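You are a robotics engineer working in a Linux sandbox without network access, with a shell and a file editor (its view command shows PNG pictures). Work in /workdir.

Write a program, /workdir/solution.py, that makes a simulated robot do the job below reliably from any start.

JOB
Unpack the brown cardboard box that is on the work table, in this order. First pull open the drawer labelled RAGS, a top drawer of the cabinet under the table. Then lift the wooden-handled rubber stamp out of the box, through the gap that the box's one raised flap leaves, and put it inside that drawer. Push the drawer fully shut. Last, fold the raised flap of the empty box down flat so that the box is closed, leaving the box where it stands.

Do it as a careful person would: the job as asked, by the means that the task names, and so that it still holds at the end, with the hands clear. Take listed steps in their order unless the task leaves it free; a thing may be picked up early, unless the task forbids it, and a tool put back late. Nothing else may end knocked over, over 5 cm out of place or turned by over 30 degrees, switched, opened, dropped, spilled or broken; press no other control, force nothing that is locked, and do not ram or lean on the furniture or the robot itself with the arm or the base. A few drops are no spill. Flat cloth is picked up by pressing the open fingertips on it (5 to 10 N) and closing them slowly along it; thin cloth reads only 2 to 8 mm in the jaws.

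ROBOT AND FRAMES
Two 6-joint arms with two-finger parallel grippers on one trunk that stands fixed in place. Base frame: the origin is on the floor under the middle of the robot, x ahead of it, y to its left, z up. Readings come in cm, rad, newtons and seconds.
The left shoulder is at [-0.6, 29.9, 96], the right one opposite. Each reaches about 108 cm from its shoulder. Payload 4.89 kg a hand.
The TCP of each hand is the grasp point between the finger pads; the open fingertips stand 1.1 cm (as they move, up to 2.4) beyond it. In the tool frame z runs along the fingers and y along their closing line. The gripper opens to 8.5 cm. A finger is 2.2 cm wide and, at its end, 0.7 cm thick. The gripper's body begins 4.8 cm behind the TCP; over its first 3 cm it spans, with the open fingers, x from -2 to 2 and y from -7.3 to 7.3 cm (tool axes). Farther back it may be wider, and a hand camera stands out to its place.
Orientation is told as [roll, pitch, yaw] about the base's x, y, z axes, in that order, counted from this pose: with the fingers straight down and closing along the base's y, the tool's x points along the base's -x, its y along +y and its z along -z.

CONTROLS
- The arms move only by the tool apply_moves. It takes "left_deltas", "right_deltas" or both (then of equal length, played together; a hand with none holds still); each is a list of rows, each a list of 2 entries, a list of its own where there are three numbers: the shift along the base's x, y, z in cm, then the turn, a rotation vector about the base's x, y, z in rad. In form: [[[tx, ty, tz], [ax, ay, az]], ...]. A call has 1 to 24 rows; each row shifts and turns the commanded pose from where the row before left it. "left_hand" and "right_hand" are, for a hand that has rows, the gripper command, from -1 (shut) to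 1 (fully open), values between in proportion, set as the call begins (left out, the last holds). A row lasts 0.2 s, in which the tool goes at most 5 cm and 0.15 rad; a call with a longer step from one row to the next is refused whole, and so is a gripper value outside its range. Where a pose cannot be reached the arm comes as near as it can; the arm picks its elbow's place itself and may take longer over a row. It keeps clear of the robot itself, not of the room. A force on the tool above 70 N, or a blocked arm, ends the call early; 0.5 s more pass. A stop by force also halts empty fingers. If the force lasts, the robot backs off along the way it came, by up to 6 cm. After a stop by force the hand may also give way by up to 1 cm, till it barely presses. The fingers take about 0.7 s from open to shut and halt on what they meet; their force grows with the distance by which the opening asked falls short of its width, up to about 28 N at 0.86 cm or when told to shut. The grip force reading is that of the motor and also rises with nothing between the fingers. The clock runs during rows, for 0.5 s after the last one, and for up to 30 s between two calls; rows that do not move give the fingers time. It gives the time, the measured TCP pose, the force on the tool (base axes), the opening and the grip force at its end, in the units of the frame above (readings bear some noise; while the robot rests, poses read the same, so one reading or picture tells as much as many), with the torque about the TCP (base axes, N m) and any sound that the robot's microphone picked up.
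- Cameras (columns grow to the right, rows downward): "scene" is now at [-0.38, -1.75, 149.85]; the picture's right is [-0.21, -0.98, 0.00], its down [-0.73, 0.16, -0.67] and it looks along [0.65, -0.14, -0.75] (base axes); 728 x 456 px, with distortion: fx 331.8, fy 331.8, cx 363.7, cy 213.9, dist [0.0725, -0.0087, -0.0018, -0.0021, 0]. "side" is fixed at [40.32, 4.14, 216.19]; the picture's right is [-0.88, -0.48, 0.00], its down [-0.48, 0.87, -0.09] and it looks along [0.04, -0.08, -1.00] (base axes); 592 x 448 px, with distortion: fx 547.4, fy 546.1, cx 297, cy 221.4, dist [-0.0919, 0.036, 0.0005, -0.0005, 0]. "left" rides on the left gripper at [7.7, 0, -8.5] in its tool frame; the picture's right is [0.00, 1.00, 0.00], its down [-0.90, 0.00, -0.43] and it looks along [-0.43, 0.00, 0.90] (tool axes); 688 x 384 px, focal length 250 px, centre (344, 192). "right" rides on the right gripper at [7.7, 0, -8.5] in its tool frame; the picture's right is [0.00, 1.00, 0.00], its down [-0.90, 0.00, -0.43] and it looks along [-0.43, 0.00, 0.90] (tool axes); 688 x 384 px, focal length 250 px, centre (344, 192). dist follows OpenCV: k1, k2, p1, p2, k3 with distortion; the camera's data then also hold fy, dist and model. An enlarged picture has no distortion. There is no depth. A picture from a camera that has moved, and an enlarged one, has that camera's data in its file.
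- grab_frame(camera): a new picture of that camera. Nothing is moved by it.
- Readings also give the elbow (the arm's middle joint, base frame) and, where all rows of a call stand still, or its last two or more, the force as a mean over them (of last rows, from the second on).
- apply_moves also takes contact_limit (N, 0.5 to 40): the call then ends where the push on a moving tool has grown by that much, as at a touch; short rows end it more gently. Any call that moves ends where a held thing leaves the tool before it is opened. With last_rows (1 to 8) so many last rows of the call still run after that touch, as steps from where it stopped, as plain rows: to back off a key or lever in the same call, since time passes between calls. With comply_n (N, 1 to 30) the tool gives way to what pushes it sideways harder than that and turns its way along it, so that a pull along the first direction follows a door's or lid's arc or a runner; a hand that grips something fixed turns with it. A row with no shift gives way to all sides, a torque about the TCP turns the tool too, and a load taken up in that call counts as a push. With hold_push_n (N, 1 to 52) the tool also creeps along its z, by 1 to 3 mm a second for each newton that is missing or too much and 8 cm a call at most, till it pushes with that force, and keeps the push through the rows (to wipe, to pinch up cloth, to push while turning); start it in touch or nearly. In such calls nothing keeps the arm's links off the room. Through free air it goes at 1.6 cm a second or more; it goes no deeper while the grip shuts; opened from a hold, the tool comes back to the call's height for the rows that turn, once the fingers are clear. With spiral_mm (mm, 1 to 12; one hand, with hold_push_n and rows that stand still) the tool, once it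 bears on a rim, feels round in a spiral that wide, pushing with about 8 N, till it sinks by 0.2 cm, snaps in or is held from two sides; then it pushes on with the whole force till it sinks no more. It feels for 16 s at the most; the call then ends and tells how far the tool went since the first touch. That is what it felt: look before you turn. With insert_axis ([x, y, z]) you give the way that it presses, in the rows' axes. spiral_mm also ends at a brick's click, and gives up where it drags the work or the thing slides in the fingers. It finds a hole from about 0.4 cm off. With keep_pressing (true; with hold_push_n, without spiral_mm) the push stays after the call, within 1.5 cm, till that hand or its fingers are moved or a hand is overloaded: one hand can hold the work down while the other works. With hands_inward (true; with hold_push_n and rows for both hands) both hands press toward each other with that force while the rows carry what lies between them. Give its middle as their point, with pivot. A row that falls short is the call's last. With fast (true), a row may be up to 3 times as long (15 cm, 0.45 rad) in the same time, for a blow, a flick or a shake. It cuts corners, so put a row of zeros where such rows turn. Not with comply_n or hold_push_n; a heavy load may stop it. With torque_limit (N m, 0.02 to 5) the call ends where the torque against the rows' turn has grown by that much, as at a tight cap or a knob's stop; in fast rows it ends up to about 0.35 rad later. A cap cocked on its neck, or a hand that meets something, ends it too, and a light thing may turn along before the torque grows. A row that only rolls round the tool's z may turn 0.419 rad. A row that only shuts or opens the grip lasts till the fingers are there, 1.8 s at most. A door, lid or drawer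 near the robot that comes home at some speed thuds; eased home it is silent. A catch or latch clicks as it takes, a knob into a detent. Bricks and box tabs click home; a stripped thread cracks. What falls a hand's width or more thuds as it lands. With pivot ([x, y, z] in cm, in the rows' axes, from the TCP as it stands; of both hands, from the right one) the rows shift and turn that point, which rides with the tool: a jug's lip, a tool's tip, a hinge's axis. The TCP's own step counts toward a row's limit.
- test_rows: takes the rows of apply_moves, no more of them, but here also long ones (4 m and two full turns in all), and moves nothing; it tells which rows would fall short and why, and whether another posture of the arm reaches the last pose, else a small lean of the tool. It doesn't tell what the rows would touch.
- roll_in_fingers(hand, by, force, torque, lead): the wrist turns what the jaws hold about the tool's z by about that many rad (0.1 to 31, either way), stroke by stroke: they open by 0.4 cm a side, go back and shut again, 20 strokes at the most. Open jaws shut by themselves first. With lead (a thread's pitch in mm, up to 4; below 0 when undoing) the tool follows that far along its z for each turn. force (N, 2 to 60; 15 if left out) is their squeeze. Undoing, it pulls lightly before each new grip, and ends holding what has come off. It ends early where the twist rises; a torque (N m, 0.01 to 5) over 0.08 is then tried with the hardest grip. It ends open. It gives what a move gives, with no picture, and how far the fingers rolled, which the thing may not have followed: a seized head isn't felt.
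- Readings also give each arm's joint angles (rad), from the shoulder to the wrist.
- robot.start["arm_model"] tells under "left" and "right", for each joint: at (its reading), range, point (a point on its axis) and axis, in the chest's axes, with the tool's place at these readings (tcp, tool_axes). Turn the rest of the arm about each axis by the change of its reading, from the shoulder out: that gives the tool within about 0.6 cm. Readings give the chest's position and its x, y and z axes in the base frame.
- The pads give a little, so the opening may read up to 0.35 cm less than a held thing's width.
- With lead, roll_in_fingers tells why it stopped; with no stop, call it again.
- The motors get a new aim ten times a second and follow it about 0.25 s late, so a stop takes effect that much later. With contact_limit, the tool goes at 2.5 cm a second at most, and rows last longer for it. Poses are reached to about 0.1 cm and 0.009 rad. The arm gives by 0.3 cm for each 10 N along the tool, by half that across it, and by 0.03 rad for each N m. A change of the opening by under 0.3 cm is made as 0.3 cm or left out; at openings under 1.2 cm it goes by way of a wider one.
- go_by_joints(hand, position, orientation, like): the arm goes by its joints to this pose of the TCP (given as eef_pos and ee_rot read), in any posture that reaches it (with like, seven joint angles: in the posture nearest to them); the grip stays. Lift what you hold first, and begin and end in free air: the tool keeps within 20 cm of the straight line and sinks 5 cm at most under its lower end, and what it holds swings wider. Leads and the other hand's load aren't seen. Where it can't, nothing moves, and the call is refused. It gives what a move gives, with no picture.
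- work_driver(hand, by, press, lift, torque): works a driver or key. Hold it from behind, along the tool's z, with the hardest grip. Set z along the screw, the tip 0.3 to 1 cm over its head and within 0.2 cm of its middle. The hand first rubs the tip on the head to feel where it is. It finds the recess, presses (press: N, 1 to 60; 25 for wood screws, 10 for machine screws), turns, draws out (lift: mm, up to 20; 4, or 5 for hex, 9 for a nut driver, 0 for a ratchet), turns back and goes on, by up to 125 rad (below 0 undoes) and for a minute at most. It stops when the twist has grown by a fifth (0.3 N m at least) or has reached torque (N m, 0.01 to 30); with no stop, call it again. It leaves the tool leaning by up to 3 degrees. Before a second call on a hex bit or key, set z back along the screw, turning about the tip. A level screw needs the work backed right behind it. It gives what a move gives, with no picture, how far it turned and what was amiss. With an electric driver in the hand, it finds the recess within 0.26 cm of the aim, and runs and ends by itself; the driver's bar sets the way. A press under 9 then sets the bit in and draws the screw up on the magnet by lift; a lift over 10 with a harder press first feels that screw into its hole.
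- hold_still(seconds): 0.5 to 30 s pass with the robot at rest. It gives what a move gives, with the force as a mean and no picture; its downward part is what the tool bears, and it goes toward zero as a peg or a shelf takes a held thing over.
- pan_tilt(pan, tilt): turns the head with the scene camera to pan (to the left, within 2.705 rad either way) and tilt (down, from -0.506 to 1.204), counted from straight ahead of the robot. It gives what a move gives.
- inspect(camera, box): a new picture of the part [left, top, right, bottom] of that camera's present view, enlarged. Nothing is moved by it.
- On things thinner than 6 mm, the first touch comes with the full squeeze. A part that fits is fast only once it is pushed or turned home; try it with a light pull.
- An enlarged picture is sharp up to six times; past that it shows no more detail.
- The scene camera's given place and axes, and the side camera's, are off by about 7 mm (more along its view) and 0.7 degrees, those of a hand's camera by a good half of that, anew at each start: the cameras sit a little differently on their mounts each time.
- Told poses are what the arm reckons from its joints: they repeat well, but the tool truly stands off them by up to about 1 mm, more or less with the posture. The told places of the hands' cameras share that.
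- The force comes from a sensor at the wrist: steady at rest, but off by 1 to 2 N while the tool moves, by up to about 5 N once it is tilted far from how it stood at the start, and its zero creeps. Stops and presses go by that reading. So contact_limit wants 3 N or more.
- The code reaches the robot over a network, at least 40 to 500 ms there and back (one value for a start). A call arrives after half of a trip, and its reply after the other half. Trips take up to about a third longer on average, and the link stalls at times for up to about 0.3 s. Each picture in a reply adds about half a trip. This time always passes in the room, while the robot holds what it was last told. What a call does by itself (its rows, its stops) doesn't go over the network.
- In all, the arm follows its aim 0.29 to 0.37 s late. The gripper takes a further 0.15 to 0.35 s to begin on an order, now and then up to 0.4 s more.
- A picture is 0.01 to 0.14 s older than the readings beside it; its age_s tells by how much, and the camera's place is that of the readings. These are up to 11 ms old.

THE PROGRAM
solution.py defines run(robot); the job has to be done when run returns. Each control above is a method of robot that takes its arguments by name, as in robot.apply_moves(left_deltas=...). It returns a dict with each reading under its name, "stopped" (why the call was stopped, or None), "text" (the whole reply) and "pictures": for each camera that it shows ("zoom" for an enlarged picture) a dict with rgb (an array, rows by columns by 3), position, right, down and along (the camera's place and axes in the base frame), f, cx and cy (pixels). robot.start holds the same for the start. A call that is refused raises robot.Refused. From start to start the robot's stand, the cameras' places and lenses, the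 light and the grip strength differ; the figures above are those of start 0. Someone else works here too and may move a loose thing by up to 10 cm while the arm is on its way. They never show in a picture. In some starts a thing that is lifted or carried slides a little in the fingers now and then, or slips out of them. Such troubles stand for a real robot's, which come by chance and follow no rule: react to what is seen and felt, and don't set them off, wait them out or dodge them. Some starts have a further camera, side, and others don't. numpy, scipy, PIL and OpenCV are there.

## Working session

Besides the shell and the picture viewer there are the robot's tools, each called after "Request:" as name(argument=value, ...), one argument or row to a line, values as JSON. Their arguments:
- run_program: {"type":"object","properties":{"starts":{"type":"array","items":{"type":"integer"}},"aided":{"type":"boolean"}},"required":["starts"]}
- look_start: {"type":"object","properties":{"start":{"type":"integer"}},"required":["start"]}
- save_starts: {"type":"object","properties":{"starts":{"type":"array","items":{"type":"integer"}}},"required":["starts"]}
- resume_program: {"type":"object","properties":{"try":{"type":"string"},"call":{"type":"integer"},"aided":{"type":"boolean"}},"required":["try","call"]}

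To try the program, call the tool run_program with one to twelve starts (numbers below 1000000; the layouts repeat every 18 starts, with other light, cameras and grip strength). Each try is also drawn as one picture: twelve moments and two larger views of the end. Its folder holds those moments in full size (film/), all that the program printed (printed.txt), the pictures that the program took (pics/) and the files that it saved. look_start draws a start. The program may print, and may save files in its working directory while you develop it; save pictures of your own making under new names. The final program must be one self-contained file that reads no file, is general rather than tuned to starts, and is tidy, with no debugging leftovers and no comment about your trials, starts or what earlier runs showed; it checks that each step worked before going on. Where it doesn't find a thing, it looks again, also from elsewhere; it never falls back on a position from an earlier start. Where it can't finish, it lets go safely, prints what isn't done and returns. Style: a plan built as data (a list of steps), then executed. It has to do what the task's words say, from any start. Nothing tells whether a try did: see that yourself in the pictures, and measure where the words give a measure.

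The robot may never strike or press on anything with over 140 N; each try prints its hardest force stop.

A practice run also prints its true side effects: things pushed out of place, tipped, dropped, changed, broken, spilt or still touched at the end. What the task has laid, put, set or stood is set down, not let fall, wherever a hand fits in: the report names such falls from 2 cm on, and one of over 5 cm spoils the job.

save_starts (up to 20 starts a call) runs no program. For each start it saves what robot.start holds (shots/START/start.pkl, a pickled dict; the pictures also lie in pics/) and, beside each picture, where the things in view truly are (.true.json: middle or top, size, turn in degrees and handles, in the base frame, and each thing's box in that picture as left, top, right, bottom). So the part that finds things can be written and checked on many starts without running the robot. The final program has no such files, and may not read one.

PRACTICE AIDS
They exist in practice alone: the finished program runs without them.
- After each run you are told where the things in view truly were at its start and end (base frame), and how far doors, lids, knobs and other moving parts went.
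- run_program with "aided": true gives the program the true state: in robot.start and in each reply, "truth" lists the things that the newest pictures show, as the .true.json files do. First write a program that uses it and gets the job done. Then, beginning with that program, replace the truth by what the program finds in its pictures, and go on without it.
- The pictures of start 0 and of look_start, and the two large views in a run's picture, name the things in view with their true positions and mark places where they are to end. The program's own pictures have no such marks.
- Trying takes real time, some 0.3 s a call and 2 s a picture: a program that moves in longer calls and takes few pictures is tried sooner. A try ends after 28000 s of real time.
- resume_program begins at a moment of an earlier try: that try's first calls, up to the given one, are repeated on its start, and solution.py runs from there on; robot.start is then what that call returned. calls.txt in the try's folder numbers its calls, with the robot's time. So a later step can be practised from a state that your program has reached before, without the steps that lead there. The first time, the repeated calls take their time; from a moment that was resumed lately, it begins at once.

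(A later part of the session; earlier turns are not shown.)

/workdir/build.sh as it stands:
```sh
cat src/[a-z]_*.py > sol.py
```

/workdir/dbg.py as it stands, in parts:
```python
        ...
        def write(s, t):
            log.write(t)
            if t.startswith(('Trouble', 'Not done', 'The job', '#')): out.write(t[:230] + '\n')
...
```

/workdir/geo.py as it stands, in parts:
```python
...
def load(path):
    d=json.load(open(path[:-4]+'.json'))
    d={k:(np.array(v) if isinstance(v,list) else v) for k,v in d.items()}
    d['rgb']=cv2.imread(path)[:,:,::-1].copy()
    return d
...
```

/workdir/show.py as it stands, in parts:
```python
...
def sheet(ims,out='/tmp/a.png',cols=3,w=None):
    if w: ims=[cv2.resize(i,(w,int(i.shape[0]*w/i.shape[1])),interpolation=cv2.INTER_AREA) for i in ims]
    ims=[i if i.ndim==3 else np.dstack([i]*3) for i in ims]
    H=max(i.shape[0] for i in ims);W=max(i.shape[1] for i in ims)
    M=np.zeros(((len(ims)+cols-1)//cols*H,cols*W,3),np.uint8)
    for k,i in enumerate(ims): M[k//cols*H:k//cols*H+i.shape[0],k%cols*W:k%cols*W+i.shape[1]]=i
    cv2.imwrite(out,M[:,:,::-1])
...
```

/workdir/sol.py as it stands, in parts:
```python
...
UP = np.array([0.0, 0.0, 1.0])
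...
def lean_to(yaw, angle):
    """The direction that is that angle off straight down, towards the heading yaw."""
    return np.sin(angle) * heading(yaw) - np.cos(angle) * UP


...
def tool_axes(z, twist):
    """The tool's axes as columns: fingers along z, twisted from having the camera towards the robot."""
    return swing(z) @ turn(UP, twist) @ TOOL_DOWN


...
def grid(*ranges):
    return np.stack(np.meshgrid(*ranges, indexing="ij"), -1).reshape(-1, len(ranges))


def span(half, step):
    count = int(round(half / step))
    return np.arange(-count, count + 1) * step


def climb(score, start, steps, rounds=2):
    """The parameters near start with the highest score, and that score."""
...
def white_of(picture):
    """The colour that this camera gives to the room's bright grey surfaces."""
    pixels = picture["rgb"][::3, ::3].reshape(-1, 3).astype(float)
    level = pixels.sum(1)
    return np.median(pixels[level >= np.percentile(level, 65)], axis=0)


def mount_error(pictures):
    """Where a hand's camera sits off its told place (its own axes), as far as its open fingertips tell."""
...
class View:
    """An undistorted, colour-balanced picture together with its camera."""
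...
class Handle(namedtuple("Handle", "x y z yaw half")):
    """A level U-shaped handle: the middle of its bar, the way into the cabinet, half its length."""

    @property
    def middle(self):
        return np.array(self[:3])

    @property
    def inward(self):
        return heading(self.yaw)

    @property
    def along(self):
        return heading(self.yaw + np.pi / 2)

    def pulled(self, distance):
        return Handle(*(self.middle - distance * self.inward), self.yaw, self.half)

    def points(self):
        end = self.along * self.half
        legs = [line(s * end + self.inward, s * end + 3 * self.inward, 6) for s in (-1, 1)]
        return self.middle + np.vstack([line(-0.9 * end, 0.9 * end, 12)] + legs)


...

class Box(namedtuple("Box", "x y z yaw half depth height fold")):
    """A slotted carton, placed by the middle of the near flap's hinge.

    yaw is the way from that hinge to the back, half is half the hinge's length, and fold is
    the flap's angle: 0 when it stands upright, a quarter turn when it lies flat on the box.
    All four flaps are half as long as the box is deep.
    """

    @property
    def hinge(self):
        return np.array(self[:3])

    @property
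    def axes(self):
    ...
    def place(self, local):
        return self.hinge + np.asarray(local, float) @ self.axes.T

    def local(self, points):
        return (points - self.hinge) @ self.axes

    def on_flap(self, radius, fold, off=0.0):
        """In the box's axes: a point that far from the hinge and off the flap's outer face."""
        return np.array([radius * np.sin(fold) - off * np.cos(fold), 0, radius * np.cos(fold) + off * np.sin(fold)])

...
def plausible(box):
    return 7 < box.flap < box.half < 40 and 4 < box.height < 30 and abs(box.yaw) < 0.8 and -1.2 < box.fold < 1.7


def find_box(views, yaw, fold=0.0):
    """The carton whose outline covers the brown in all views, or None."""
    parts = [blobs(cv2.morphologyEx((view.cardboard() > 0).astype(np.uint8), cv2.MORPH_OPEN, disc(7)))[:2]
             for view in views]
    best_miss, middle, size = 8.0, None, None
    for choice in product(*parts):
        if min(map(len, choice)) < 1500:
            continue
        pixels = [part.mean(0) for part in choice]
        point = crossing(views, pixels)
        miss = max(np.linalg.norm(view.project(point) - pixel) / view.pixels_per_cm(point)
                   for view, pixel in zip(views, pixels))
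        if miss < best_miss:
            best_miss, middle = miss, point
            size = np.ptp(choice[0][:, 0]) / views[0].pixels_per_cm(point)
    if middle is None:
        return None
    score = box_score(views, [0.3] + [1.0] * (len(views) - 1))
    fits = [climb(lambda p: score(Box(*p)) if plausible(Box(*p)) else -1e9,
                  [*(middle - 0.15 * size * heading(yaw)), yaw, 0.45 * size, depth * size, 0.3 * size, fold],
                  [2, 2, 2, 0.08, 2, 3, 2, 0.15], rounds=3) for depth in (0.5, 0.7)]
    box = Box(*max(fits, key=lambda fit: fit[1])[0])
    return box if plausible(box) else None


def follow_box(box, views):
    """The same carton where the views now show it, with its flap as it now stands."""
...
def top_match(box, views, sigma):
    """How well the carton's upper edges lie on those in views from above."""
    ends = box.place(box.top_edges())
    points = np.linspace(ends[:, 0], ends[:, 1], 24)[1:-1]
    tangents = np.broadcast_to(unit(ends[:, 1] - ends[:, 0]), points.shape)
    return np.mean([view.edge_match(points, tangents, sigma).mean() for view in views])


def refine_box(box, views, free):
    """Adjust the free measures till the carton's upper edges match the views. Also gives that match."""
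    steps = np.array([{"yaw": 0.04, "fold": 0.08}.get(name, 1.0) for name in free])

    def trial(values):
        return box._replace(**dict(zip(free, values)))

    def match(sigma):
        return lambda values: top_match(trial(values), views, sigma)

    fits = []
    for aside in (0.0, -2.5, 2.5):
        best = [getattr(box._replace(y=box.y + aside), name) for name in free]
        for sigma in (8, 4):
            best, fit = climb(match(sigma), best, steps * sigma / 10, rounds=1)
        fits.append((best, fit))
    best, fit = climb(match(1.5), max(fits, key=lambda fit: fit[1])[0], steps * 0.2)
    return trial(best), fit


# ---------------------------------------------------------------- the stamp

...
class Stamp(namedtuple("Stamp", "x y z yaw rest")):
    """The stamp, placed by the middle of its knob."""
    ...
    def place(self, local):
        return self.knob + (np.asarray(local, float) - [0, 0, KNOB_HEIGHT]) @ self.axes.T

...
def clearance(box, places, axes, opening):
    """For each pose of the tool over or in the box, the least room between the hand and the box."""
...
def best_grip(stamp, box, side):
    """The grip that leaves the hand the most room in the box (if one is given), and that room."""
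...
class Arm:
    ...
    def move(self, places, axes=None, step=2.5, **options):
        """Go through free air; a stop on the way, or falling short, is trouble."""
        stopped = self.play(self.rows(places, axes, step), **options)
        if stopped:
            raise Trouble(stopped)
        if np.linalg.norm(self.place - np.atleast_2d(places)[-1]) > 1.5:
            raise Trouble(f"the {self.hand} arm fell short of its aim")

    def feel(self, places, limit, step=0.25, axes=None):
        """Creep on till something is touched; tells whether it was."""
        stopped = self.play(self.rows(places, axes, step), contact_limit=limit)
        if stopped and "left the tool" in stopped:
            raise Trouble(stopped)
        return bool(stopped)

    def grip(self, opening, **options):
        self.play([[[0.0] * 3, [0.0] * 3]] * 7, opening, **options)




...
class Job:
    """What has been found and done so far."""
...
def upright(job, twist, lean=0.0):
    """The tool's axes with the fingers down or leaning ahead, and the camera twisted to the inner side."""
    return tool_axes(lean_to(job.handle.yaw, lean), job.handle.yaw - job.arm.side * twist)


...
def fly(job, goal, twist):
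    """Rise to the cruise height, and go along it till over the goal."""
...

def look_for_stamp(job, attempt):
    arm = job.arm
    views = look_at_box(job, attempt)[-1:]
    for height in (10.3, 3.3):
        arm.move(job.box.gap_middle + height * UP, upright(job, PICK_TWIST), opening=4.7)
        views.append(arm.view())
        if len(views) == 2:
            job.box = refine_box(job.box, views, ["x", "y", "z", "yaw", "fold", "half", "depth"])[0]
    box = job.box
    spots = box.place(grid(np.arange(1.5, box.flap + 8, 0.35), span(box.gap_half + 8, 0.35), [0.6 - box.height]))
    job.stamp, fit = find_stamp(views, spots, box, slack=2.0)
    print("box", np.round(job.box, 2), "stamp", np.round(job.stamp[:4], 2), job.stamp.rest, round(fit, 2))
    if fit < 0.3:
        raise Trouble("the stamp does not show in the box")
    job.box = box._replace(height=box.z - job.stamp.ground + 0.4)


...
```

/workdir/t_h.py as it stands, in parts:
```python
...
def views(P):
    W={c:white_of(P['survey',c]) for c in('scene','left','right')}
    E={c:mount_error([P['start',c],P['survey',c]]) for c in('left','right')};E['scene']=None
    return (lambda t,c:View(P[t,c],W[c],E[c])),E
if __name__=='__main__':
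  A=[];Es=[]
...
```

Request:
run_program(
  starts=[0,1,2,3,5,6],
  aided=true,
)

```text
start 0: the program ran to its end; ended at 342 s after 148 calls; force stops 0; side effects: stamp was dropped, not set down; rubber stamp was let fall 12 cm into its place; picture: runs/015_start0/film.png
truly, at the start (base frame, cm): rag drawer middle [69.4, -4.5, 80.0], slid to 0.0 (shut 0.0, open 40.0); rubber stamp middle [69.0, -6.0, 98.5], turned 0.0 degrees; cardboard box front flap middle [61.1, -6.0, 112.2], turned to 6.0 degrees (shut -90.0, open 60.0); cardboard box right flap middle [75.0, -17.6, 105.2], turned to -90.0 degrees (shut -90.0, open 60.0); cardboard box left flap middle [75.0, 5.6, 105.2], turned to -90.0 degrees (shut -90.0, open 60.0)
truly, at the end (base frame, cm): rag drawer middle [69.4, -4.5, 80.0], slid to 0.0 (shut 0.0, open 40.0); rubber stamp middle [68.6, -6.3, 98.5], turned 5.0 degrees; cardboard box front flap middle [61.1, -6.0, 112.2], turned to 6.1 degrees (shut -90.0, open 60.0); cardboard box back flap middle [81.7, -6.0, 105.7], turned to -90.0 degrees (shut -90.0, open 60.0); cardboard box right flap middle [75.0, -17.6, 105.2], turned to -90.0 degrees (shut -90.0, open 60.0); cardboard box middle [75.0, -6.0, 99.6], turned -90.0 degrees; cardboard box left flap middle [75.0, 5.6, 105.2], turned to -90.0 degrees (shut -90.0, open 60.0); steel tongs middle [96.4, 17.6, 95.2], turned 2.0 degrees; valve seat ring middle [85.5, 26.6, 94.9], turned 0.0 degrees; valve seat ring middle [91.4, 26.7, 94.9], turned 20.0 degrees; measuring jug middle [110.5, -5.0, 101.2], turned 90.0 degrees; valve seat ring middle [85.5, 32.0, 94.9], turned 40.0 degrees; rusty seat ring middle [107.9, -21.0, 94.9], turned 0.0 degrees
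truly, parts that move: rag drawer slides from 0 (shut) to 400 (open) mm: 0 at the start, 0 to 0 on the way, 0 at the end; cardboard box front flap turns from -90 (shut) to 60 (open) degrees: 6 at the start, 6 to 6.1 on the way, 6.1 at the end; cardboard box right flap turns from -90 (shut) to 60 (open) degrees: -90 at the start, -90 to -90 on the way, -90 at the end; cardboard box left flap turns from -90 (shut) to 60 (open) degrees: -90 at the start, -90 to -90 on the way, -90 at the end; cardboard box back flap turns from -90 (shut) to 60 (open) degrees: -90 at the start, -90 to -90 on the way, -90 at the end; card drawer slides from 0 (shut) to 400 (open) mm: 0 at the start, 0 to 0 on the way, 0 at the end
# from 10: true knob [-0.1  0.1 -5.4] yaw 5.0 tilt 0 | upright [-0.1  0.2] yaw 3.21
# from 11: true knob [ 0.1  0.  -5.4] yaw 1.0 tilt 0 | upright [0.1 0.1] yaw 3.10
# from 7: true knob [ 0.1 -0.1 -5.3] yaw 4.0 tilt 0 | upright [0.1 0. ] yaw 3.17
# from 12: true knob [-0.  -0.1 -5.2] yaw -1.0 tilt 0 | upright [0.1 0. ] yaw 3.10
# from 12: true knob [ 0.1  0.  -5.5] yaw 5.0 tilt 0 | upright [0.1 0.2] yaw 3.20
# from 13: true knob [ 0.1 -0.1 -5.3] yaw 0.0 tilt 0 | upright [ 0.2 -0. ] yaw 3.08
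# from 10: true knob [-0.  -0.1 -5.4] yaw 5.0 tilt 0 | upright [-0.1  0. ] yaw 3.18
The job is done.

start 1: the program ran to its end; ended at 64 s after 33 calls; force stops 0; side effects: none; picture: runs/015_start1/film.png
truly, at the start (base frame, cm): rag drawer middle [64.4, -4.5, 80.0], slid to 0.0 (shut 0.0, open 40.0); rubber stamp middle [64.0, -6.0, 98.5], turned 0.0 degrees; cardboard box front flap middle [56.1, -6.0, 112.2], turned to 6.0 degrees (shut -90.0, open 60.0); cardboard box left flap middle [70.0, 5.6, 105.2], turned to -90.0 degrees (shut -90.0, open 60.0)
truly, at the end (base frame, cm): rag drawer middle [64.4, -4.5, 80.0], slid to 0.0 (shut 0.0, open 40.0); rubber stamp middle [64.0, -6.0, 98.5], turned 0.0 degrees; cardboard box front flap middle [56.1, -6.0, 112.2], turned to 6.0 degrees (shut -90.0, open 60.0); cardboard box left flap middle [70.0, 5.6, 105.2], turned to -90.0 degrees (shut -90.0, open 60.0); cardboard box back flap middle [76.6, -6.0, 105.7], turned to -90.0 degrees (shut -90.0, open 60.0); cardboard box middle [70.0, -6.0, 99.6], turned -90.0 degrees; cardboard box right flap middle [70.0, -17.6, 105.2], turned to -90.0 degrees (shut -90.0, open 60.0); steel tongs middle [91.4, 17.6, 95.2], turned 2.0 degrees; valve seat ring middle [80.5, 26.6, 94.9], turned 0.0 degrees; valve seat ring middle [86.4, 26.7, 94.9], turned 20.0 degrees; valve seat ring middle [80.5, 32.0, 94.9], turned 40.0 degrees; seat tray middle [83.5, 32.0, 94.7], turned 0.0 degrees; valve seat ring middle [86.3, 31.9, 94.9], turned 60.0 degrees; measuring jug middle [105.5, -5.0, 101.2], turned 90.0 degrees; valve guide middle [95.0, 26.0, 96.4], turned 0.0 degrees; valve seat ring middle [80.8, 37.1, 94.9], turned 80.0 degrees
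truly, parts that move: rag drawer slides from 0 (shut) to 400 (open) mm: 0 at the start, 0 to 0 on the way, 0 at the end; cardboard box front flap turns from -90 (shut) to 60 (open) degrees: 6 at the start, 6 to 6 on the way, 6 at the end; cardboard box left flap turns from -90 (shut) to 60 (open) degrees: -90 at the start, -90 to -90 on the way, -90 at the end; cardboard box right flap turns from -90 (shut) to 60 (open) degrees: -90 at the start, -90 to -90 on the way, -90 at the end; cardboard box back flap turns from -90 (shut) to 60 (open) degrees: -90 at the start, -90 to -90 on the way, -90 at the end
Trouble trying to find the stamp: the stamp does not show in the box
Trouble trying to find the stamp: the stamp does not show in the box
Trouble trying to find the stamp: the stamp does not show in the box
Not done:

start 2: the program ran to its end; ended at 108 s after 54 calls; force stops 0; side effects: stamp was dropped, not set down; rubber stamp was let fall 12 cm into its place; picture: runs/015_start2/film.png
truly, at the start (base frame, cm): rag drawer middle [74.4, -4.5, 80.0], slid to 0.0 (shut 0.0, open 40.0); rubber stamp middle [74.0, -6.0, 98.5], turned 0.0 degrees; cardboard box front flap middle [66.1, -6.0, 112.2], turned to 6.0 degrees (shut -90.0, open 60.0)
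truly, at the end (base frame, cm): rag drawer middle [74.4, -4.5, 80.0], slid to 0.0 (shut 0.0, open 40.0); rubber stamp middle [71.1, -7.6, 98.5], turned 5.0 degrees; cardboard box front flap middle [66.1, -6.0, 112.2], turned to 6.0 degrees (shut -90.0, open 60.0); cardboard box back flap middle [86.7, -6.0, 105.7], turned to -90.0 degrees (shut -90.0, open 60.0); cardboard box right flap middle [80.0, -17.6, 105.2], turned to -90.0 degrees (shut -90.0, open 60.0); cardboard box middle [80.0, -6.0, 99.6], turned -90.0 degrees; cardboard box left flap middle [80.0, 5.6, 105.2], turned to -90.0 degrees (shut -90.0, open 60.0); steel tongs middle [101.4, 17.6, 95.2], turned 2.0 degrees; valve seat ring middle [90.5, 26.6, 94.9], turned 0.0 degrees; valve seat ring middle [96.4, 26.7, 94.9], turned 20.0 degrees; measuring jug middle [115.5, -5.0, 101.2], turned 90.0 degrees; valve seat ring middle [90.5, 32.0, 94.9], turned 40.0 degrees
truly, parts that move: rag drawer slides from 0 (shut) to 400 (open) mm: 0 at the start, 0 to 0 on the way, 0 at the end; cardboard box front flap turns from -90 (shut) to 60 (open) degrees: 6 at the start, 6 to 6 on the way, 6 at the end; cardboard box right flap turns from -90 (shut) to 60 (open) degrees: -90 at the start, -90 to -90 on the way, -90 at the end; cardboard box back flap turns from -90 (shut) to 60 (open) degrees: -90 at the start, -90 to -90 on the way, -90 at the end; cardboard box left flap turns from -90 (shut) to 60 (open) degrees: -90 at the start, -90 to -90 on the way, -90 at the end; card drawer slides from 0 (shut) to 400 (open) mm: 0 at the start, 0 to 0 on the way, 0 at the end
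# from 9: true knob [-0.1 -0.2 -5.4] yaw 4.0 tilt 0 | upright [ 0.  -0.1] yaw 3.18
# from 11: true knob [-2.5 -1.5 -5.3] yaw 5.0 tilt 0 | upright [-2.5 -1.5] yaw 3.27
Trouble trying to drop: the hand has no room to take the stamp
Not done:

start 3: the program ran to its end; ended at 173 s after 72 calls; force stops 0; side effects: stamp was dropped, not set down; rubber stamp was let fall 15 cm into its place; picture: runs/015_start3/film.png
truly, at the start (base frame, cm): rag drawer middle [74.4, 5.5, 80.0], slid to 0.0 (shut 0.0, open 40.0); rubber stamp middle [74.0, 4.0, 98.5], turned 0.0 degrees; cardboard box front flap middle [66.1, 4.0, 112.2], turned to 6.0 degrees (shut -90.0, open 60.0)
truly, at the end (base frame, cm): rag drawer middle [74.4, 5.5, 80.0], slid to 0.0 (shut 0.0, open 40.0); rubber stamp middle [75.1, -2.3, 96.2], turned 6.0 degrees; cardboard box front flap middle [66.1, 4.0, 112.2], turned to 6.0 degrees (shut -90.0, open 60.0); cardboard box left flap middle [80.0, 15.6, 105.2], turned to -90.0 degrees (shut -90.0, open 60.0); cardboard box back flap middle [86.6, 4.0, 105.7], turned to -90.0 degrees (shut -90.0, open 60.0); cardboard box middle [80.0, 4.0, 99.6], turned -90.0 degrees; cardboard box right flap middle [80.0, -7.6, 105.2], turned to -90.0 degrees (shut -90.0, open 60.0); steel tongs middle [101.4, 27.6, 95.2], turned 2.0 degrees; valve seat ring middle [90.5, 36.6, 94.9], turned 0.0 degrees; valve seat ring middle [96.4, 36.7, 94.9], turned 20.0 degrees; measuring jug middle [115.5, 5.0, 101.2], turned 90.0 degrees; valve seat ring middle [90.5, 42.0, 94.9], turned 40.0 degrees
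truly, parts that move: rag drawer slides from 0 (shut) to 400 (open) mm: 0 at the start, 0 to 0 on the way, 0 at the end; cardboard box front flap turns from -90 (shut) to 60 (open) degrees: 6 at the start, 6 to 6 on the way, 6 at the end; cardboard box left flap turns from -90 (shut) to 60 (open) degrees: -90 at the start, -90 to -90 on the way, -90 at the end; cardboard box back flap turns from -90 (shut) to 60 (open) degrees: -90 at the start, -90 to -90 on the way, -90 at the end; cardboard box right flap turns from -90 (shut) to 60 (open) degrees: -90 at the start, -90 to -90 on the way, -90 at the end; card drawer slides from 0 (shut) to 400 (open) mm: 0 at the start, 0 to 0 on the way, 0 at the end
# from 13: true knob [-0.2 -0.2 -5.1] yaw -6.0 tilt 0 | upright [-0.1 -0.1] yaw -0.05
# from 7: true knob [-1.7  0.3 -5. ] yaw -12.0 tilt 0 | upright [-1.7  0.4] yaw 6.03
# from 12: true knob [ 1.9 -8.8 -9.5] yaw 6.0 tilt 89 | on its side [ 2.  -8.8] yaw 0.14
Trouble trying to drop: the hand has no room to take the stamp
Not done:

start 5: the program ran to its end; ended at 146 s after 73 calls; force stops 0; side effects: stamp was dropped, not set down; rubber stamp was let fall 12 cm into its place; picture: runs/015_start5/film.png
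truly, at the start (base frame, cm): rag drawer middle [64.4, -4.5, 80.0], slid to 0.0 (shut 0.0, open 40.0); rubber stamp middle [64.0, -6.0, 98.5], turned 0.0 degrees; cardboard box front flap middle [56.1, -6.0, 112.2], turned to 6.0 degrees (shut -90.0, open 60.0); cardboard box left flap middle [70.0, 5.6, 105.2], turned to -90.0 degrees (shut -90.0, open 60.0); cardboard box right flap middle [70.0, -17.6, 105.2], turned to -90.0 degrees (shut -90.0, open 60.0)
truly, at the end (base frame, cm): rag drawer middle [64.4, -4.5, 80.0], slid to 0.0 (shut 0.0, open 40.0); rubber stamp middle [67.2, -3.3, 98.5], turned 15.0 degrees; cardboard box front flap middle [56.1, -6.0, 112.2], turned to 6.0 degrees (shut -90.0, open 60.0); cardboard box back flap middle [76.7, -6.0, 105.7], turned to -90.0 degrees (shut -90.0, open 60.0); cardboard box middle [70.0, -6.0, 99.6], turned -90.0 degrees; cardboard box right flap middle [70.0, -17.6, 105.2], turned to -90.0 degrees (shut -90.0, open 60.0); cardboard box left flap middle [70.0, 5.6, 105.2], turned to -90.0 degrees (shut -90.0, open 60.0); steel tongs middle [91.4, 17.6, 95.2], turned 2.0 degrees; valve seat ring middle [80.5, 26.6, 94.9], turned 0.0 degrees; valve seat ring middle [86.4, 26.7, 94.9], turned 20.0 degrees; measuring jug middle [105.5, -5.0, 101.2], turned 90.0 degrees; valve seat ring middle [80.5, 32.0, 94.9], turned 40.0 degrees; rusty seat ring middle [102.9, -21.0, 94.9], turned 0.0 degrees; card drawer middle [64.4, -4.5, 64.0], slid to 0.0 (shut 0.0, open 40.0)
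truly, parts that move: rag drawer slides from 0 (shut) to 400 (open) mm: 0 at the start, 0 to 0 on the way, 0 at the end; cardboard box front flap turns from -90 (shut) to 60 (open) degrees: 6 at the start, 6 to 6 on the way, 6 at the end; cardboard box left flap turns from -90 (shut) to 60 (open) degrees: -90 at the start, -90 to -90 on the way, -90 at the end; cardboard box right flap turns from -90 (shut) to 60 (open) degrees: -90 at the start, -90 to -90 on the way, -90 at the end; cardboard box back flap turns from -90 (shut) to 60 (open) degrees: -90 at the start, -90 to -90 on the way, -90 at the end; card drawer slides from 0 (shut) to 400 (open) mm: 0 at the start, 0 to 0 on the way, 0 at the end
# from 12: true knob [ 0.1 -0.1 -5. ] yaw 6.0 tilt 0 | upright [0.1 0.1] yaw 3.23
# from 11: true knob [-1.8 -0.5 -5.1] yaw 11.0 tilt 0 | upright [-1.8 -0.4] yaw 3.37
# from 10: true knob [ 3.6  2.8 -4.9] yaw 15.0 tilt 0 | upright [3.7 2.9] yaw 3.45
Trouble trying to drop: the hand has no room to take the stamp
Not done:

start 6: the program ran to its end; ended at 109 s after 52 calls; force stops 0; side effects: stamp was dropped, not set down; rubber stamp was let fall 8 cm into its place; picture: runs/015_start6/film.png
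truly, at the start (base frame, cm): rag drawer middle [74.4, -4.5, 80.0], slid to 0.0 (shut 0.0, open 40.0); rubber stamp middle [74.0, -6.0, 98.5], turned 0.0 degrees; cardboard box front flap middle [66.1, -6.0, 112.2], turned to 6.0 degrees (shut -90.0, open 60.0)
truly, at the end (base frame, cm): rag drawer middle [74.4, -4.5, 80.0], slid to 0.0 (shut 0.0, open 40.0); rubber stamp middle [76.1, -4.9, 98.5], turned -2.0 degrees; cardboard box front flap middle [66.1, -6.0, 112.2], turned to 6.0 degrees (shut -90.0, open 60.0); cardboard box back flap middle [86.7, -6.0, 105.7], turned to -90.0 degrees (shut -90.0, open 60.0); cardboard box right flap middle [80.0, -17.6, 105.2], turned to -90.0 degrees (shut -90.0, open 60.0); cardboard box middle [80.0, -6.0, 99.6], turned -90.0 degrees; cardboard box left flap middle [80.0, 5.6, 105.2], turned to -90.0 degrees (shut -90.0, open 60.0); steel tongs middle [101.4, 17.6, 95.2], turned 2.0 degrees; valve seat ring middle [90.5, 26.6, 94.9], turned 0.0 degrees; valve seat ring middle [96.4, 26.7, 94.9], turned 20.0 degrees; measuring jug middle [115.5, -5.0, 101.2], turned 90.0 degrees; valve seat ring middle [90.5, 32.0, 94.9], turned 40.0 degrees
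truly, parts that move: rag drawer slides from 0 (shut) to 400 (open) mm: 0 at the start, 0 to 0 on the way, 0 at the end; cardboard box front flap turns from -90 (shut) to 60 (open) degrees: 6 at the start, 6 to 6 on the way, 6 at the end; cardboard box right flap turns from -90 (shut) to 60 (open) degrees: -90 at the start, -90 to -90 on the way, -90 at the end; cardboard box back flap turns from -90 (shut) to 60 (open) degrees: -90 at the start, -90 to -90 on the way, -90 at the end; cardboard box left flap turns from -90 (shut) to 60 (open) degrees: -90 at the start, -90 to -90 on the way, -90 at the end; card drawer slides from 0 (shut) to 400 (open) mm: 0 at the start, 0 to 0 on the way, 0 at the end
# from 8: true knob [-1.5 -0.2 -5.4] yaw 3.0 tilt 0 | upright [-1.5 -0.2] yaw 3.24
# from 8: true knob [ 2.6  1.4 -5.4] yaw -2.0 tilt 0 | upright [2.5 1.4] yaw 3.07
Trouble trying to drop: the hand has no room to take the stamp
Not done:
```

```bash
cd /workdir && grep "^box" runs/015_start1/log.txt | cut -c1-200; for d in runs/014*; do grep -h "stamp \[" $d/log.txt | head -1| cut -c1-130; done; python3 - <<'E'
import pickle,show
L=pickle.load(open('runs/015_start1/pics.pkl','rb'))
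show.sheet([L[i][2]['rgb'] for i in (0,2,4,5,6,7)],cols=3,w=560)
E
```

```text
box [ 5.674e+01 -3.110e+00  1.054e+02  0.000e+00  1.501e+01  2.658e+01
box [ 5.6870e+01 -1.3500e+00  1.0559e+02 -0.0000e+00  1.3270e+01  2.6580e+01
box [ 5.6780e+01 -1.5200e+00  1.0559e+02  1.0000e-02  1.3270e+01  2.6580e+01
box [ 5.700e+01 -1.450e+00  1.058e+02  1.000e-02  1.312e+01  2.627e+01
box [ 5.679e+01 -1.440e+00  1.058e+02 -1.000e-02  1.312e+01  2.627e+01
box [ 57.03  -1.45 105.84   0.    13.11  26.24  10.32  -0.11] stamp [58.6  -2.85 97.31  4.92] on its end 0.27
box [ 56.9   -6.05 105.72  -0.    18.17  26.49  11.94  -0.12] stamp [ 63.94  -5.84 100.44   3.11] upright 0.44
  1.1700e+01 -1.3000e-01] stamp [ 74.03  -5.98 100.84   3.2 ] upright 0.44
box [ 66.75   4.27 105.44   0.    18.27  26.64  10.47  -0.12] stamp [7.3900e+01 4.1500e+00 1.0043e+02 7.0000e-02] upright 0.41
  1.057e+01 -8.000e-02] stamp [ 68.98  -5.88 100.34   3.13] upright 0.45
box [ 57.07  -6.27 106.1   -0.    17.98  26.25  11.09  -0.13] stamp [ 64.06  -5.92 100.26   3.1 ] upright 0.43
box [ 66.7   -6.15 105.71  -0.    18.42  26.84  11.08  -0.12] stamp [ 73.87  -5.92 100.4    3.11] upright 0.45
box [ 67.15   4.08 105.81   0.    17.9   26.05   9.72  -0.12] stamp [7.4110e+01 3.9600e+00 1.0073e+02 4.0000e-02] upright 0.42
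  1.0150e+01 -9.0000e-02] stamp [ 69.03  -5.78 100.48   3.09] upright 0.43
  1.0980e+01 -1.0000e-01] stamp [ 64.03  -5.9  100.65   3.17] upright 0.42
  1.1220e+01 -9.0000e-02] stamp [ 73.9   -5.99 100.66   3.16] upright 0.43
box [ 66.9    4.21 105.97   0.    18.03  26.36  10.08  -0.11] stamp [7.4010e+01 4.0400e+00 1.0066e+02 8.0000e-02] upright 0.44
box [ 67.03  -6.33 106.08  -0.    17.99  26.26  10.64  -0.12] stamp [ 74.12  -6.16 100.89   3.22] upright 0.42
```

View /tmp/a.png

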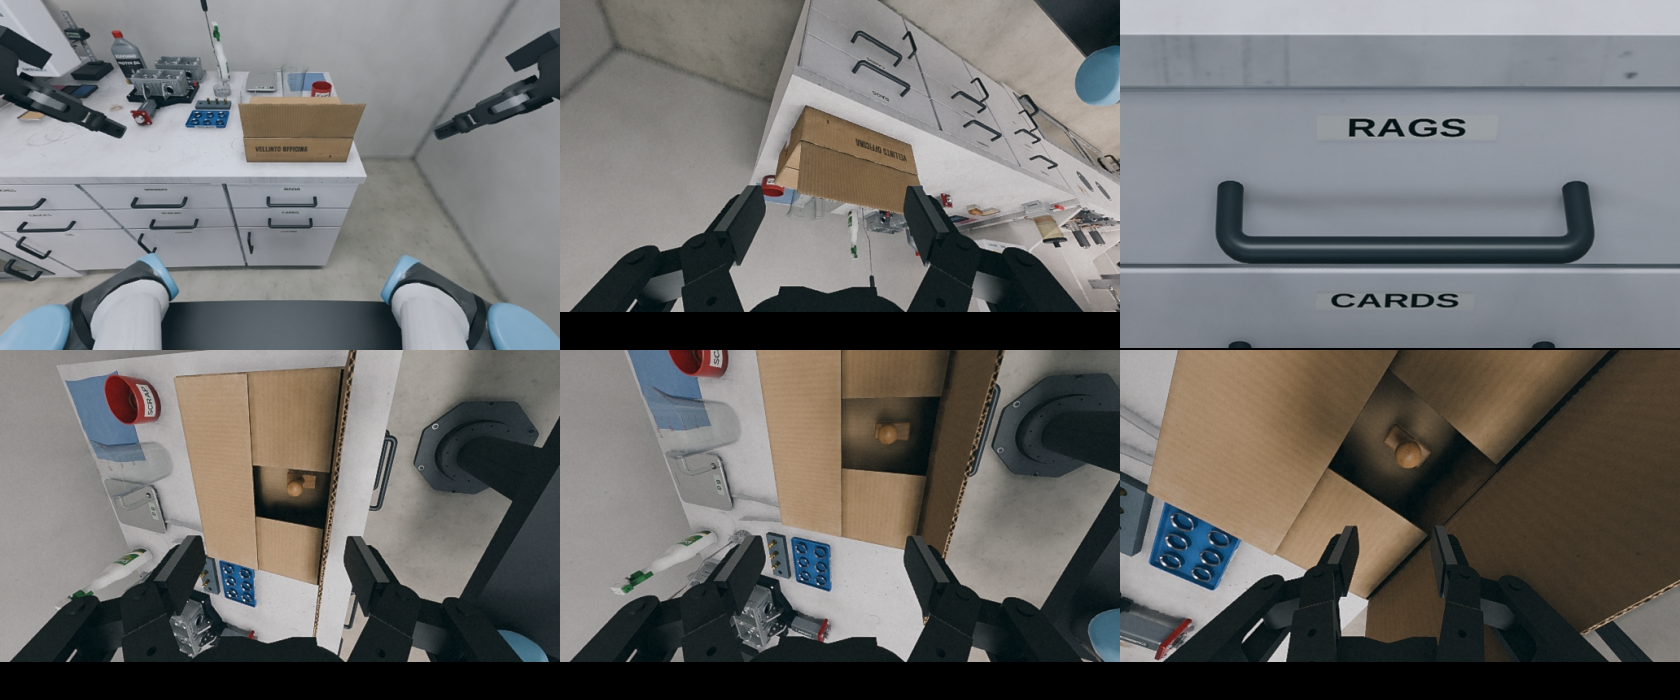

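```bash
cd /workdir && cat > d2.py <<'E'
import pickle,glob,numpy as np,geo,re,json
from sol import *
np.set_printoptions(precision=2,suppress=True,linewidth=200)
LAY={0:(61.8,-6),1:(56.8,-6),2:(66.8,-6),3:(66.8,4)}
def load(d):
    L=pickle.load(open(d+'/pics.pkl','rb'))
    W={c:white_of(p) for w,c,p,*_ in L[:3]};W['zoom']=W['scene']
    E={c:mount_error([geo.load(d+f'/pics/000_{c}.png'),p]) for w,c,p,*_ in L[1:3]}
    V=[(w,c,View(p,W[c],E.get(c)),(t[0] if t else None)) for w,c,p,*t in L]
    n=int(d.split('start')[1])%18%4
    return V,Box(*LAY[n],105.7,0,18.2,26.4,11.7,-.105)
E
python3 - <<'E'
p='/workdir/src/c_box.py';s=open(p).read()
i=s.index('def refine_box')
s=s[:i]+'''def refine_box(box, views, free):
    """Adjust the free measures till the carton's upper edges match the views. Also gives that match."""
    steps = np.array([{"yaw": 0.04, "fold": 0.08}.get(name, 1.0) for name in free])

    def match(trial, sigma):
        return top_match(trial, views, sigma) if plausible(trial) else -1.0

    def climbed(start, sigma):
        def trial(values):
            return start._replace(**dict(zip(free, values)))
        return trial(climb(lambda p: match(trial(p), sigma), [getattr(start, n) for n in free], steps * sigma / 10)[0])

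    box = climbed(box, 8)
    shifts = grid(span(5, 0.5), span(5 * ("half" in free), 0.5))
    box = max((box._replace(y=box.y + aside, half=box.half + wider) for aside, wider in shifts),
              key=lambda trial: match(trial, 4))
    box = climbed(climbed(box, 4), 1.5)
    return box, match(box, 1.5)


'''
s=s.replace("return 7 < box.flap < box.half < 40 and","return 7 < box.flap < box.half - 2 < 40 and")
open(p,'w').write(s)
E
sh build.sh; cat > t_b2.py <<'E'
from d2 import *;import time,sys
from multiprocessing import Pool
def f(d):
    V,tb=load(d);t0=time.time()
    b=find_box([v[2] for v in V[:3]],0.)
    tv=[v[2] for v in V if v[0]=='look_for_stamp'][:2];t1=time.time()
    fb=follow_box(b,tv)
    free=["x","y","z","yaw","fold","half","depth"]
    r1,q1=refine_box(b,tv,free);t2=time.time();r2,q2=refine_box(fb,tv,free)
    return d[5:],np.subtract(b,tb),np.subtract(fb,tb)[[0,1,3,7]],np.subtract(r1,tb)[:6],round(q1,2),round(q2,2),round(t1-t0,1),round(t2-t1,1)
if __name__=='__main__':
    for r in Pool(4).map(f,sorted(glob.glob('runs/01[345]*'))): print(*r)
E
nproc; OMP_NUM_THREADS=1 python3 t_b2.py
```

```text
2
013_start0 [ 0.38 -0.19  0.03  0.   -0.38 -2.52 -0.43  0.09] [ 1.9  -0.43  0.02 -0.19] [ 0.08 -0.1  -0.05 -0.    0.01  0.21] 0.52 0.52 1.5 1.9
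013_start3 [ 0.11 -0.37  0.   -0.01 -0.45 -2.45 -0.54  0.05] [-0.18  0.58 -0.01  0.  ] [ 0.07  0.27 -0.48 -0.    0.13  0.38] 0.5 0.5 0.9 1.9
014_start23 [ 0.12  0.15 -1.48  0.   -0.21 -1.11 -1.84  0.27] [ 1.9  -0.39  0.03 -0.19] [ 0.11 -0.05 -0.17 -0.    0.03  0.19] 0.52 0.52 1.8 2.3
014_start24 [ 0.54  0.53 -1.17 -0.01 -0.38 -0.32 -1.46  0.13] [-0.23 -0.58  0.01 -0.01] [ 0.   -0.13 -0.03 -0.01  0.02  0.21] 0.48 0.48 1.1 1.9
014_start25 [-0.31 -0.19  0.09 -0.   -0.67 -2.39 -0.87  0.04] [ 1.33  0.87 -0.01 -0.13] [-0.13  0.37 -0.4  -0.    0.07  0.23] 0.51 0.51 0.5 0.9
014_start26 [ 0.27 -0.16 -0.62  0.01 -0.49 -1.48 -1.23  0.13] [ 0.01 -0.49  0.01 -0.02] [ 0.04 -0.09 -0.05 -0.    0.03  0.16] 0.48 0.48 1.3 1.8
014_start27 [ 0.18 -0.21 -0.83 -0.   -0.33 -0.46 -0.93  0.03] [ 0.62 -0.61  0.01 -0.06] [ 0.16 -0.24 -0.11 -0.    0.06  0.22] 0.48 0.48 1.5 1.6
014_start28 [ 0.24  0.04  0.05  0.01 -0.38 -1.77 -0.42  0.03] [ 0.83 -0.55  0.01 -0.11] [-0.07 -0.16  0.12 -0.    0.06  0.18] 0.49 0.49 0.9 1.8
014_start29 [ 0.06  0.35 -0.39 -0.   -0.36 -0.8  -0.91  0.03] [ 1.14  0.45 -0.01 -0.11] [ 0.17  1.55  0.06  0.   -1.45  0.19] 0.41 0.4 0.9 1.9
014_start30 [ 0.51 -0.46 -0.11  0.   -0.41 -2.28 -0.34  0.07] [ 0.11 -0.28  0.   -0.04] [ 0.15  0.08 -0.15 -0.01  0.1   0.34] 0.47 0.47 1.0 1.9
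014_start31 [ 0.35  0.19 -0.19 -0.01 -0.22 -1.39 -0.38  0.  ] [ 1.33 -0.48  0.01 -0.14] [ 0.13 -0.17 -0.14 -0.    0.09  0.24] 0.5 0.5 1.4 1.9
014_start32 [-0.13  0.03 -0.23 -0.   -0.63 -0.57 -1.05 -0.  ] [-0.01 -0.65  0.   -0.02] [-0.05 -0.16 -0.23  0.    0.12  0.26] 0.5 0.5 0.4 0.7
014_start33 [ 0.36 -0.06 -0.14  0.   -0.3  -1.41 -0.64  0.02] [ 1.14  0.42 -0.01 -0.11] [ 0.09  0.19  0.01  0.   -0.11  0.02] 0.5 0.5 1.3 1.8
014_start34 [ 5.13 -0.1  -0.74 -0.01 -0.53 -0.86 -1.28  0.05] [ 4.48 -0.8   0.01  0.04] [ 5.16 -0.28 -0.14 -0.    0.08  0.28] 0.48 0.39 1.4 1.8
015_start0 [ 0.24 -0.26 -0.85  0.   -0.61  0.19 -1.35  0.02] [ 0.15 -0.59  0.   -0.02] [ 0.07 -0.16  0.02 -0.    0.    0.22] 0.56 0.56 0.9 1.9
015_start1 [-0.5  -0.14  0.71 -0.   -0.39 -5.   -0.08  0.76] [ 3.47 -0.78  0.03 -0.42] [-0.06 -0.38 -0.22 -0.    0.02  0.13] 0.47 0.53 1.2 1.6
015_start2 [ 0.56  0.19  0.   -0.01 -0.38 -1.65 -0.41  0.02] [ 0.21 -0.33  0.   -0.03] [ 0.15 -0.06  0.02 -0.    0.02  0.18] 0.53 0.53 0.6 1.8
015_start3 [-0.   -0.24 -0.34 -0.01 -0.55 -1.64 -0.87  0.04] [-0.76  0.71 -0.02  0.04] [ 0.02  0.29 -0.25 -0.    0.02  0.24] 0.52 0.51 0.7 0.7
015_start5 [ 0.05 -0.22  0.43 -0.   -0.25 -3.05  0.04  0.08] [-0.2  -0.33  0.   -0.01] [ 0.06 -0.13 -0.05 -0.    0.01  0.14] 0.52 0.53 1.0 1.6
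015_start6 [-0.01 -0.36 -0.52  0.01 -0.51 -0.97 -0.89  0.02] [ 0.96 -0.62  0.01 -0.1 ] [ 0.01 -0.31 -0.18  0.   -0.02  0.17] 0.56 0.56 0.5 0.7
```

```bash
cd /workdir && python3 - <<'E'
p='/workdir/src/c_box.py';s=open(p).read()
s=s.replace('"x y z yaw half depth height fold"','"x y z yaw half depth bottom fold"')
s=s.replace('''    yaw is the way from that hinge to the back, half is half the hinge's length, and fold is
    the flap's angle: 0 when it stands upright, a quarter turn when it lies flat on the box.
    All four flaps are half as long as the box is deep.''','''    yaw is the way from that hinge to the back, half is half the hinge's length, bottom is the
    level it stands on, and fold is the flap's angle: 0 when it stands upright, a quarter turn
    when it lies flat on the box. All four flaps are half as long as the box is deep.''')
s=s.replace('''    @property
    def flap(self):''','''    @property
    def height(self):
        return self.z - self.bottom

    @property
    def flap(self):''')
s=s.replace("depth * size, 0.3 * size, fold]","depth * size, middle[2] - 0.3 * size, fold]")
s=s.replace("def find_box(views, yaw, fold=0.0):","def find_box(views, yaw):").replace("middle[2] - 0.3 * size, fold]","middle[2] - 0.3 * size, 0.0]")
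i=s.index("    box = climbed(box, 8)")
s=s[:i]+'''    box = climbed(box, 8)
    for sigma in (4, 1.5):
        for wider in (-1, 1) if "half" in free else (0,):
            box = max((box._replace(y=box.y + aside, half=box.half + wider * aside) for aside in span(5, 0.08)),
                      key=lambda trial: match(trial, sigma))
        box = climbed(box, sigma)
    return box, match(box, 1.5)


'''
open(p,'w').write(s)
p='/workdir/d2.py';s=open(p).read()
s=s.replace("18.2,26.4,11.7,","18.2,26.4,94.0,").replace("n=int(d.split('start')[1])%18%4","n=int(d.split('start')[1]);n=2 if n==34 else n%18%4")
open(p,'w').write(s)
E
sh build.sh; OMP_NUM_THREADS=1 python3 t_b2.py | cut -c1-200 | awk '{print}' | sed 's/  */ /g'; cat > t_g.py <<'E'
from sol import *;import sol
np.set_printoptions(precision=1,suppress=True,linewidth=200)
def mk(leans,twists):
    L=[(0.,0.),*product(np.radians(np.arange(0,360,20)),np.radians(leans))];T=np.radians(twists)
    return lambda side:(np.array([tool_axes(lean_to(*l),-side*t) for l,t in product(L,T)]),np.zeros(len(L)*len(T)))
for name,tt,fold in(('now',sol.tool_turns,-.1),('now',sol.tool_turns,-.9),('wide',mk([10,20,30,40,50],np.r_[50:171:10,-170:-49:10]),-.9)):
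    sol.tool_turns=tt;box=Box(0,0,11.7,0,18.2,26.4,0,fold);print(name,fold)
    print(np.array([[best_grip(Stamp(6.6+x,y,6.6,0,'upright'),box,-1)[1] for y in range(-6,7,2)] for x in (-4.5,-3,-1.5,0,2,4,6)]))
E
python3 t_g.py
```

```text
013_start0 [ 0.29 -0.22 -0.52 0. -0.57 -0.53 0.48 0.02] [ 0.5 -0.49 0.01 -0.04] [ 0.09 -0.1 -0.06 -0. 0.01 0.21] 0.52 0.52 0.9 1.8
013_start3 [-0.01 -0.27 -2.13 -0.01 -0.71 2.13 0.62 0.03] [-1.06 0.85 -0.01 0.08] [ 0.07 0.27 -0.48 -0. 0.13 0.38] 0.5 0.5 0.8 1.8
014_start23 [ 0.04 0.06 -1.19 0. -0.42 0.15 0.37 0.08] [ 0.48 -0.41 0.01 -0.05] [ 0.1 -0.07 -0.14 -0. 0.02 0.17] 0.52 0.52 0.8 1.8
014_start24 [ 0.74 0.44 -1.13 -0.02 -0.44 0.69 0.15 -0.01] [-0.47 -0.6 0. 0.02] [ 0.06 -0.13 0.03 -0.01 -0.03 0.1 ] 0.48 0.48 0.8 1.0
014_start25 [-0.71 -0.21 -1.19 0.01 -0.82 0.32 1.16 0.06] [-0.11 1.09 -0.01 0.01] [-0.14 0.37 -0.4 -0. 0.06 0.23] 0.51 0.51 0.8 1.7
014_start26 [ 0.09 -0.28 -1.25 0.01 -0.63 -0.06 0.72 0.13] [-0.08 -0.73 0. -0. ] [ 0.04 -0.09 -0.05 -0. 0.03 0.16] 0.48 0.48 1.0 1.9
014_start27 [ 0.19 -0.24 -1.37 -0. -0.4 0.75 0.06 0.03] [ 0.1 -0.65 -0. -0.01] [ 0.16 -0.24 -0.13 -0. 0.07 0.24] 0.48 0.48 0.9 1.0
014_start28 [ 0.04 0.05 -1.06 0. -0.5 0.57 0.68 0.04] [-0.03 -0.67 -0. -0.02] [-0.07 -0.16 0.11 -0. 0.06 0.18] 0.49 0.49 0.6 1.2
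014_start29 [-0.01 0.4 -0.86 -0. -0.37 0.22 0.58 0.03] [ 0.53 0.51 -0.01 -0.05] [ 0.19 0.08 -0.25 -0. 0.14 0.41] 0.48 0.48 1.1 1.4
014_start30 [ 0.23 -0.47 -0.94 0. -0.55 -0.18 0.43 0.07] [-0.09 -0.51 0. -0. ] [ 0.16 0.07 -0.12 -0.01 0.08 0.3 ] 0.47 0.47 0.9 1.6
014_start31 [ 0.33 0.16 -0.59 -0.01 -0.26 -0.69 0.25 0.01] [ 1. -0.48 0.01 -0.1 ] [ 0.13 -0.16 -0.14 -0. 0.09 0.24] 0.5 0.5 0.9 1.4
014_start32 [-0.11 0.07 -0.09 -0. -0.56 -1. 0.76 0.01] [ 0.11 -0.67 0. -0.03] [-0.05 -0.16 -0.23 0. 0.12 0.26] 0.5 0.5 0.8 1.0
014_start33 [ 0.32 -0.08 -0.26 -0. -0.31 -1.29 0.61 0.04] [ 1.1 0.42 -0.01 -0.11] [ 0.03 0.17 -0.1 0. 0.01 0.23] 0.5 0.5 0.4 1.4
014_start34 [ 0.12 -0.13 -1.05 -0.01 -0.58 -0.18 0.54 0.05] [-0.55 -0.87 0. 0.04] [ 0.16 -0.28 -0.16 -0. 0.09 0.28] 0.48 0.48 0.6 1.5
015_start0 [ 0.24 -0.22 -0.88 0. -0.57 0.22 0.59 0.02] [ 0.1 -0.56 0. -0.01] [ 0.09 -0.16 0.02 -0. 0.01 0.21] 0.56 0.56 0.8 1.3
015_start1 [-0.56 -0.12 0.1 -0.01 -0.52 -1.96 0.77 0.05] [ 1.19 -0.78 0.01 -0.13] [-0.11 -0.37 -0.12 -0. -0.02 0.09] 0.53 0.53 0.8 1.0
015_start2 [ 0.39 0.17 -0.79 -0.01 -0.48 -0.03 0.53 0.03] [ 0.2 -0.43 0. -0.02] [ 0.15 -0.07 0.1 -0. -0.06 0.08] 0.53 0.53 0.6 0.6
015_start3 [-0.03 -0.2 -2.71 -0.01 -0.73 3.17 0.51 0.04] [-1.32 0.93 -0.02 0.09] [ 0.02 0.29 -0.25 -0. 0.02 0.24] 0.52 0.52 0.3 0.7
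015_start5 [-0.07 -0.34 -1.66 0. -0.48 0.82 0.58 0.11] [-1.51 -0.76 0.01 0.09] [ 0.07 -0.14 -0.04 -0. 0.02 0.13] 0.53 0.53 0.5 0.6
015_start6 [-0. -0.33 -1. 0.01 -0.54 0.08 0.34 0.01] [ 0.29 -0.66 0. -0.04] [ 0.01 -0.31 -0.18 0. -0.02 0.17] 0.56 0.56 0.3 0.6
now -0.1
[[-2.2 -1.7 -1.3 -1.1 -1.6 -1.8 -2.3]
 [-1.2 -0.8 -0.4 -0.3 -0.5 -0.8 -1.6]
 [-0.8 -0.2  0.1  0.1 -0.  -0.2 -1.3]
 [-0.6 -0.3  0.1  0.3 -0.  -0.3 -1.3]
 [-1.2 -0.5  0.  -0.1 -0.1 -0.8 -1.5]
 [-1.9 -1.6 -1.2 -0.8 -0.8 -1.6 -2. ]
 [-2.9 -2.4 -1.8 -1.3 -1.8 -2.6 -2.9]]
now -0.9
[[-2.2 -1.7 -1.3 -1.2 -1.6 -1.8 -2.3]
 [-1.2 -0.7 -0.4 -0.2 -0.5 -0.7 -1.7]
 [-0.8 -0.1  0.1  0.1 -0.  -0.2 -1.3]
 [-0.6 -0.   0.1  0.3  0.1  0.1 -1.3]
 [-0.9 -0.2  0.   0.1 -0.  -0.3 -1.5]
 [-1.9 -0.9 -0.6 -0.6 -0.8 -1.6 -2. ]
 [-2.9 -2.4 -1.6 -1.3 -1.8 -2.6 -2.9]]
wide -0.9
[[-1.8 -1.7 -1.4 -1.1 -1.4 -1.7 -1.8]
 [-1.  -0.5 -0.4 -0.3 -0.4 -0.5 -1. ]
 [-0.9 -0.3 -0.1  0.  -0.1 -0.3 -0.9]
 [-0.8 -0.2  0.2  0.2  0.2 -0.2 -0.8]
 [-1.  -0.2  0.   0.   0.  -0.2 -1. ]
 [-1.4 -0.8 -0.7 -0.3 -0.7 -0.8 -1.4]
 [-2.1 -1.9 -1.2 -1.1 -1.2 -1.9 -2.1]]
```

```bash
cd /workdir && grep -n "" runs/013_start0/calls.txt | sed -n '38,52p' | cut -c1-150; cat > stage2.py <<'E'


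def run(robot):
    import sys; sys.stdout = open('log.txt', 'w', buffering=1)
    job = Job(robot); arm = job.arm = job.arms[1]
    job.handle = Handle(51.2, -4.5, 81.5, 0, 10)
    def true():
        r = robot.grab_frame(camera='scene'); T = {t['name']: t for t in r['truth']}
        f = T['cardboard box front flap']
        return f
    f = true(); print(f)
    def box_now(fold):
        f = true(); p = np.array(f['pivot']); a = np.array(f['axis']) if 'axis' in f else None
        yaw = 0 if a is None else np.arctan(-a[0] / a[1])
        return Box(*p, yaw, 18.2, 26.4, 94.1, fold)
    job.box = box = box_now(-.105)
    fly(job, box.gap_middle, np.pi / 2)
    arm.move(box.gap_middle + 12 * UP, upright(job, 0), opening=0)
    arm.move([box.place(box.on_flap(11.5, f, -1.4)) + 2.4 * UP for f in np.linspace(0, -.95, 6)], step=.7)
    arm.move(arm.place + [3, 0, 3])
    for opening, depth, twist in ((4.7, 5, 127), (3.9, 3.5, 90), (3.9, 3.5, 125), (0, 5.5, 90), (3.9, 7.5, 123), (3.0, 6.3, 120)):
        box = box_now(-.9)
        arm.move(box.gap_middle + 6 * UP, tool_axes(-UP, box.yaw + np.radians(twist)), opening=opening)
        arm.grip(opening)
        hit = arm.feel(box.gap_middle - depth * UP, 5, step=.4)
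        b2 = box_now(-.9)
        print('CONFIG', opening, arm.opening, depth, twist, 'hit', hit, np.round(b2.local(arm.place), 2), 'box moved', np.round(np.subtract(b2, box)[:4], 3))
        for d in ([1, 0, 0], [-1, 0, 0], [0, 1, 0], [0, -1, 0]):
            box = box_now(-.9); c = box.gap_middle - depth * UP; d = box.axes @ d
            ks = np.arange(0, 4.5, .05)
            room = clearance(box, c + np.outer(ks, d), np.array([arm.axes] * len(ks)), opening)
            k = ks[room > min(room.max() - .02, 0) - 1e-9].max() + .8
            arm.feel(c, 12, step=.4); arm.feel(c + k * d, 12, step=.25)
            b2 = box_now(-.9)
            print('  ', np.round(d), 'model slack %.2f' % (k - .8), 'true slack %.2f' % ((arm.place - b2.gap_middle) @ d), 'box moved', np.round(np.subtract(b2, box)[:4], 3), job.body.readings['right_wrist_force'])
        arm.feel(b2.gap_middle - depth * UP, 12, step=.4); arm.feel(b2.gap_middle + 6 * UP, 12, step=.5)
E
cat sol.py stage2.py > solution.py
```

```text
38:38 86.4 s apply_moves
39:39 88.8 s apply_moves
40:40 93.0 s apply_moves
41:41 94.4 s apply_moves
42:42 97.3 s apply_moves
43:43 99.5 s apply_moves
44:44 101.6 s apply_moves
45:45 101.8 s grab_frame
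46:46 103.7 s apply_moves
47:47 103.9 s grab_frame
48:48 109.6 s apply_moves
49:49 112.1 s apply_moves
50:50 115.0 s apply_moves
51:51 118.0 s apply_moves
52:52 121.7 s apply_moves
```

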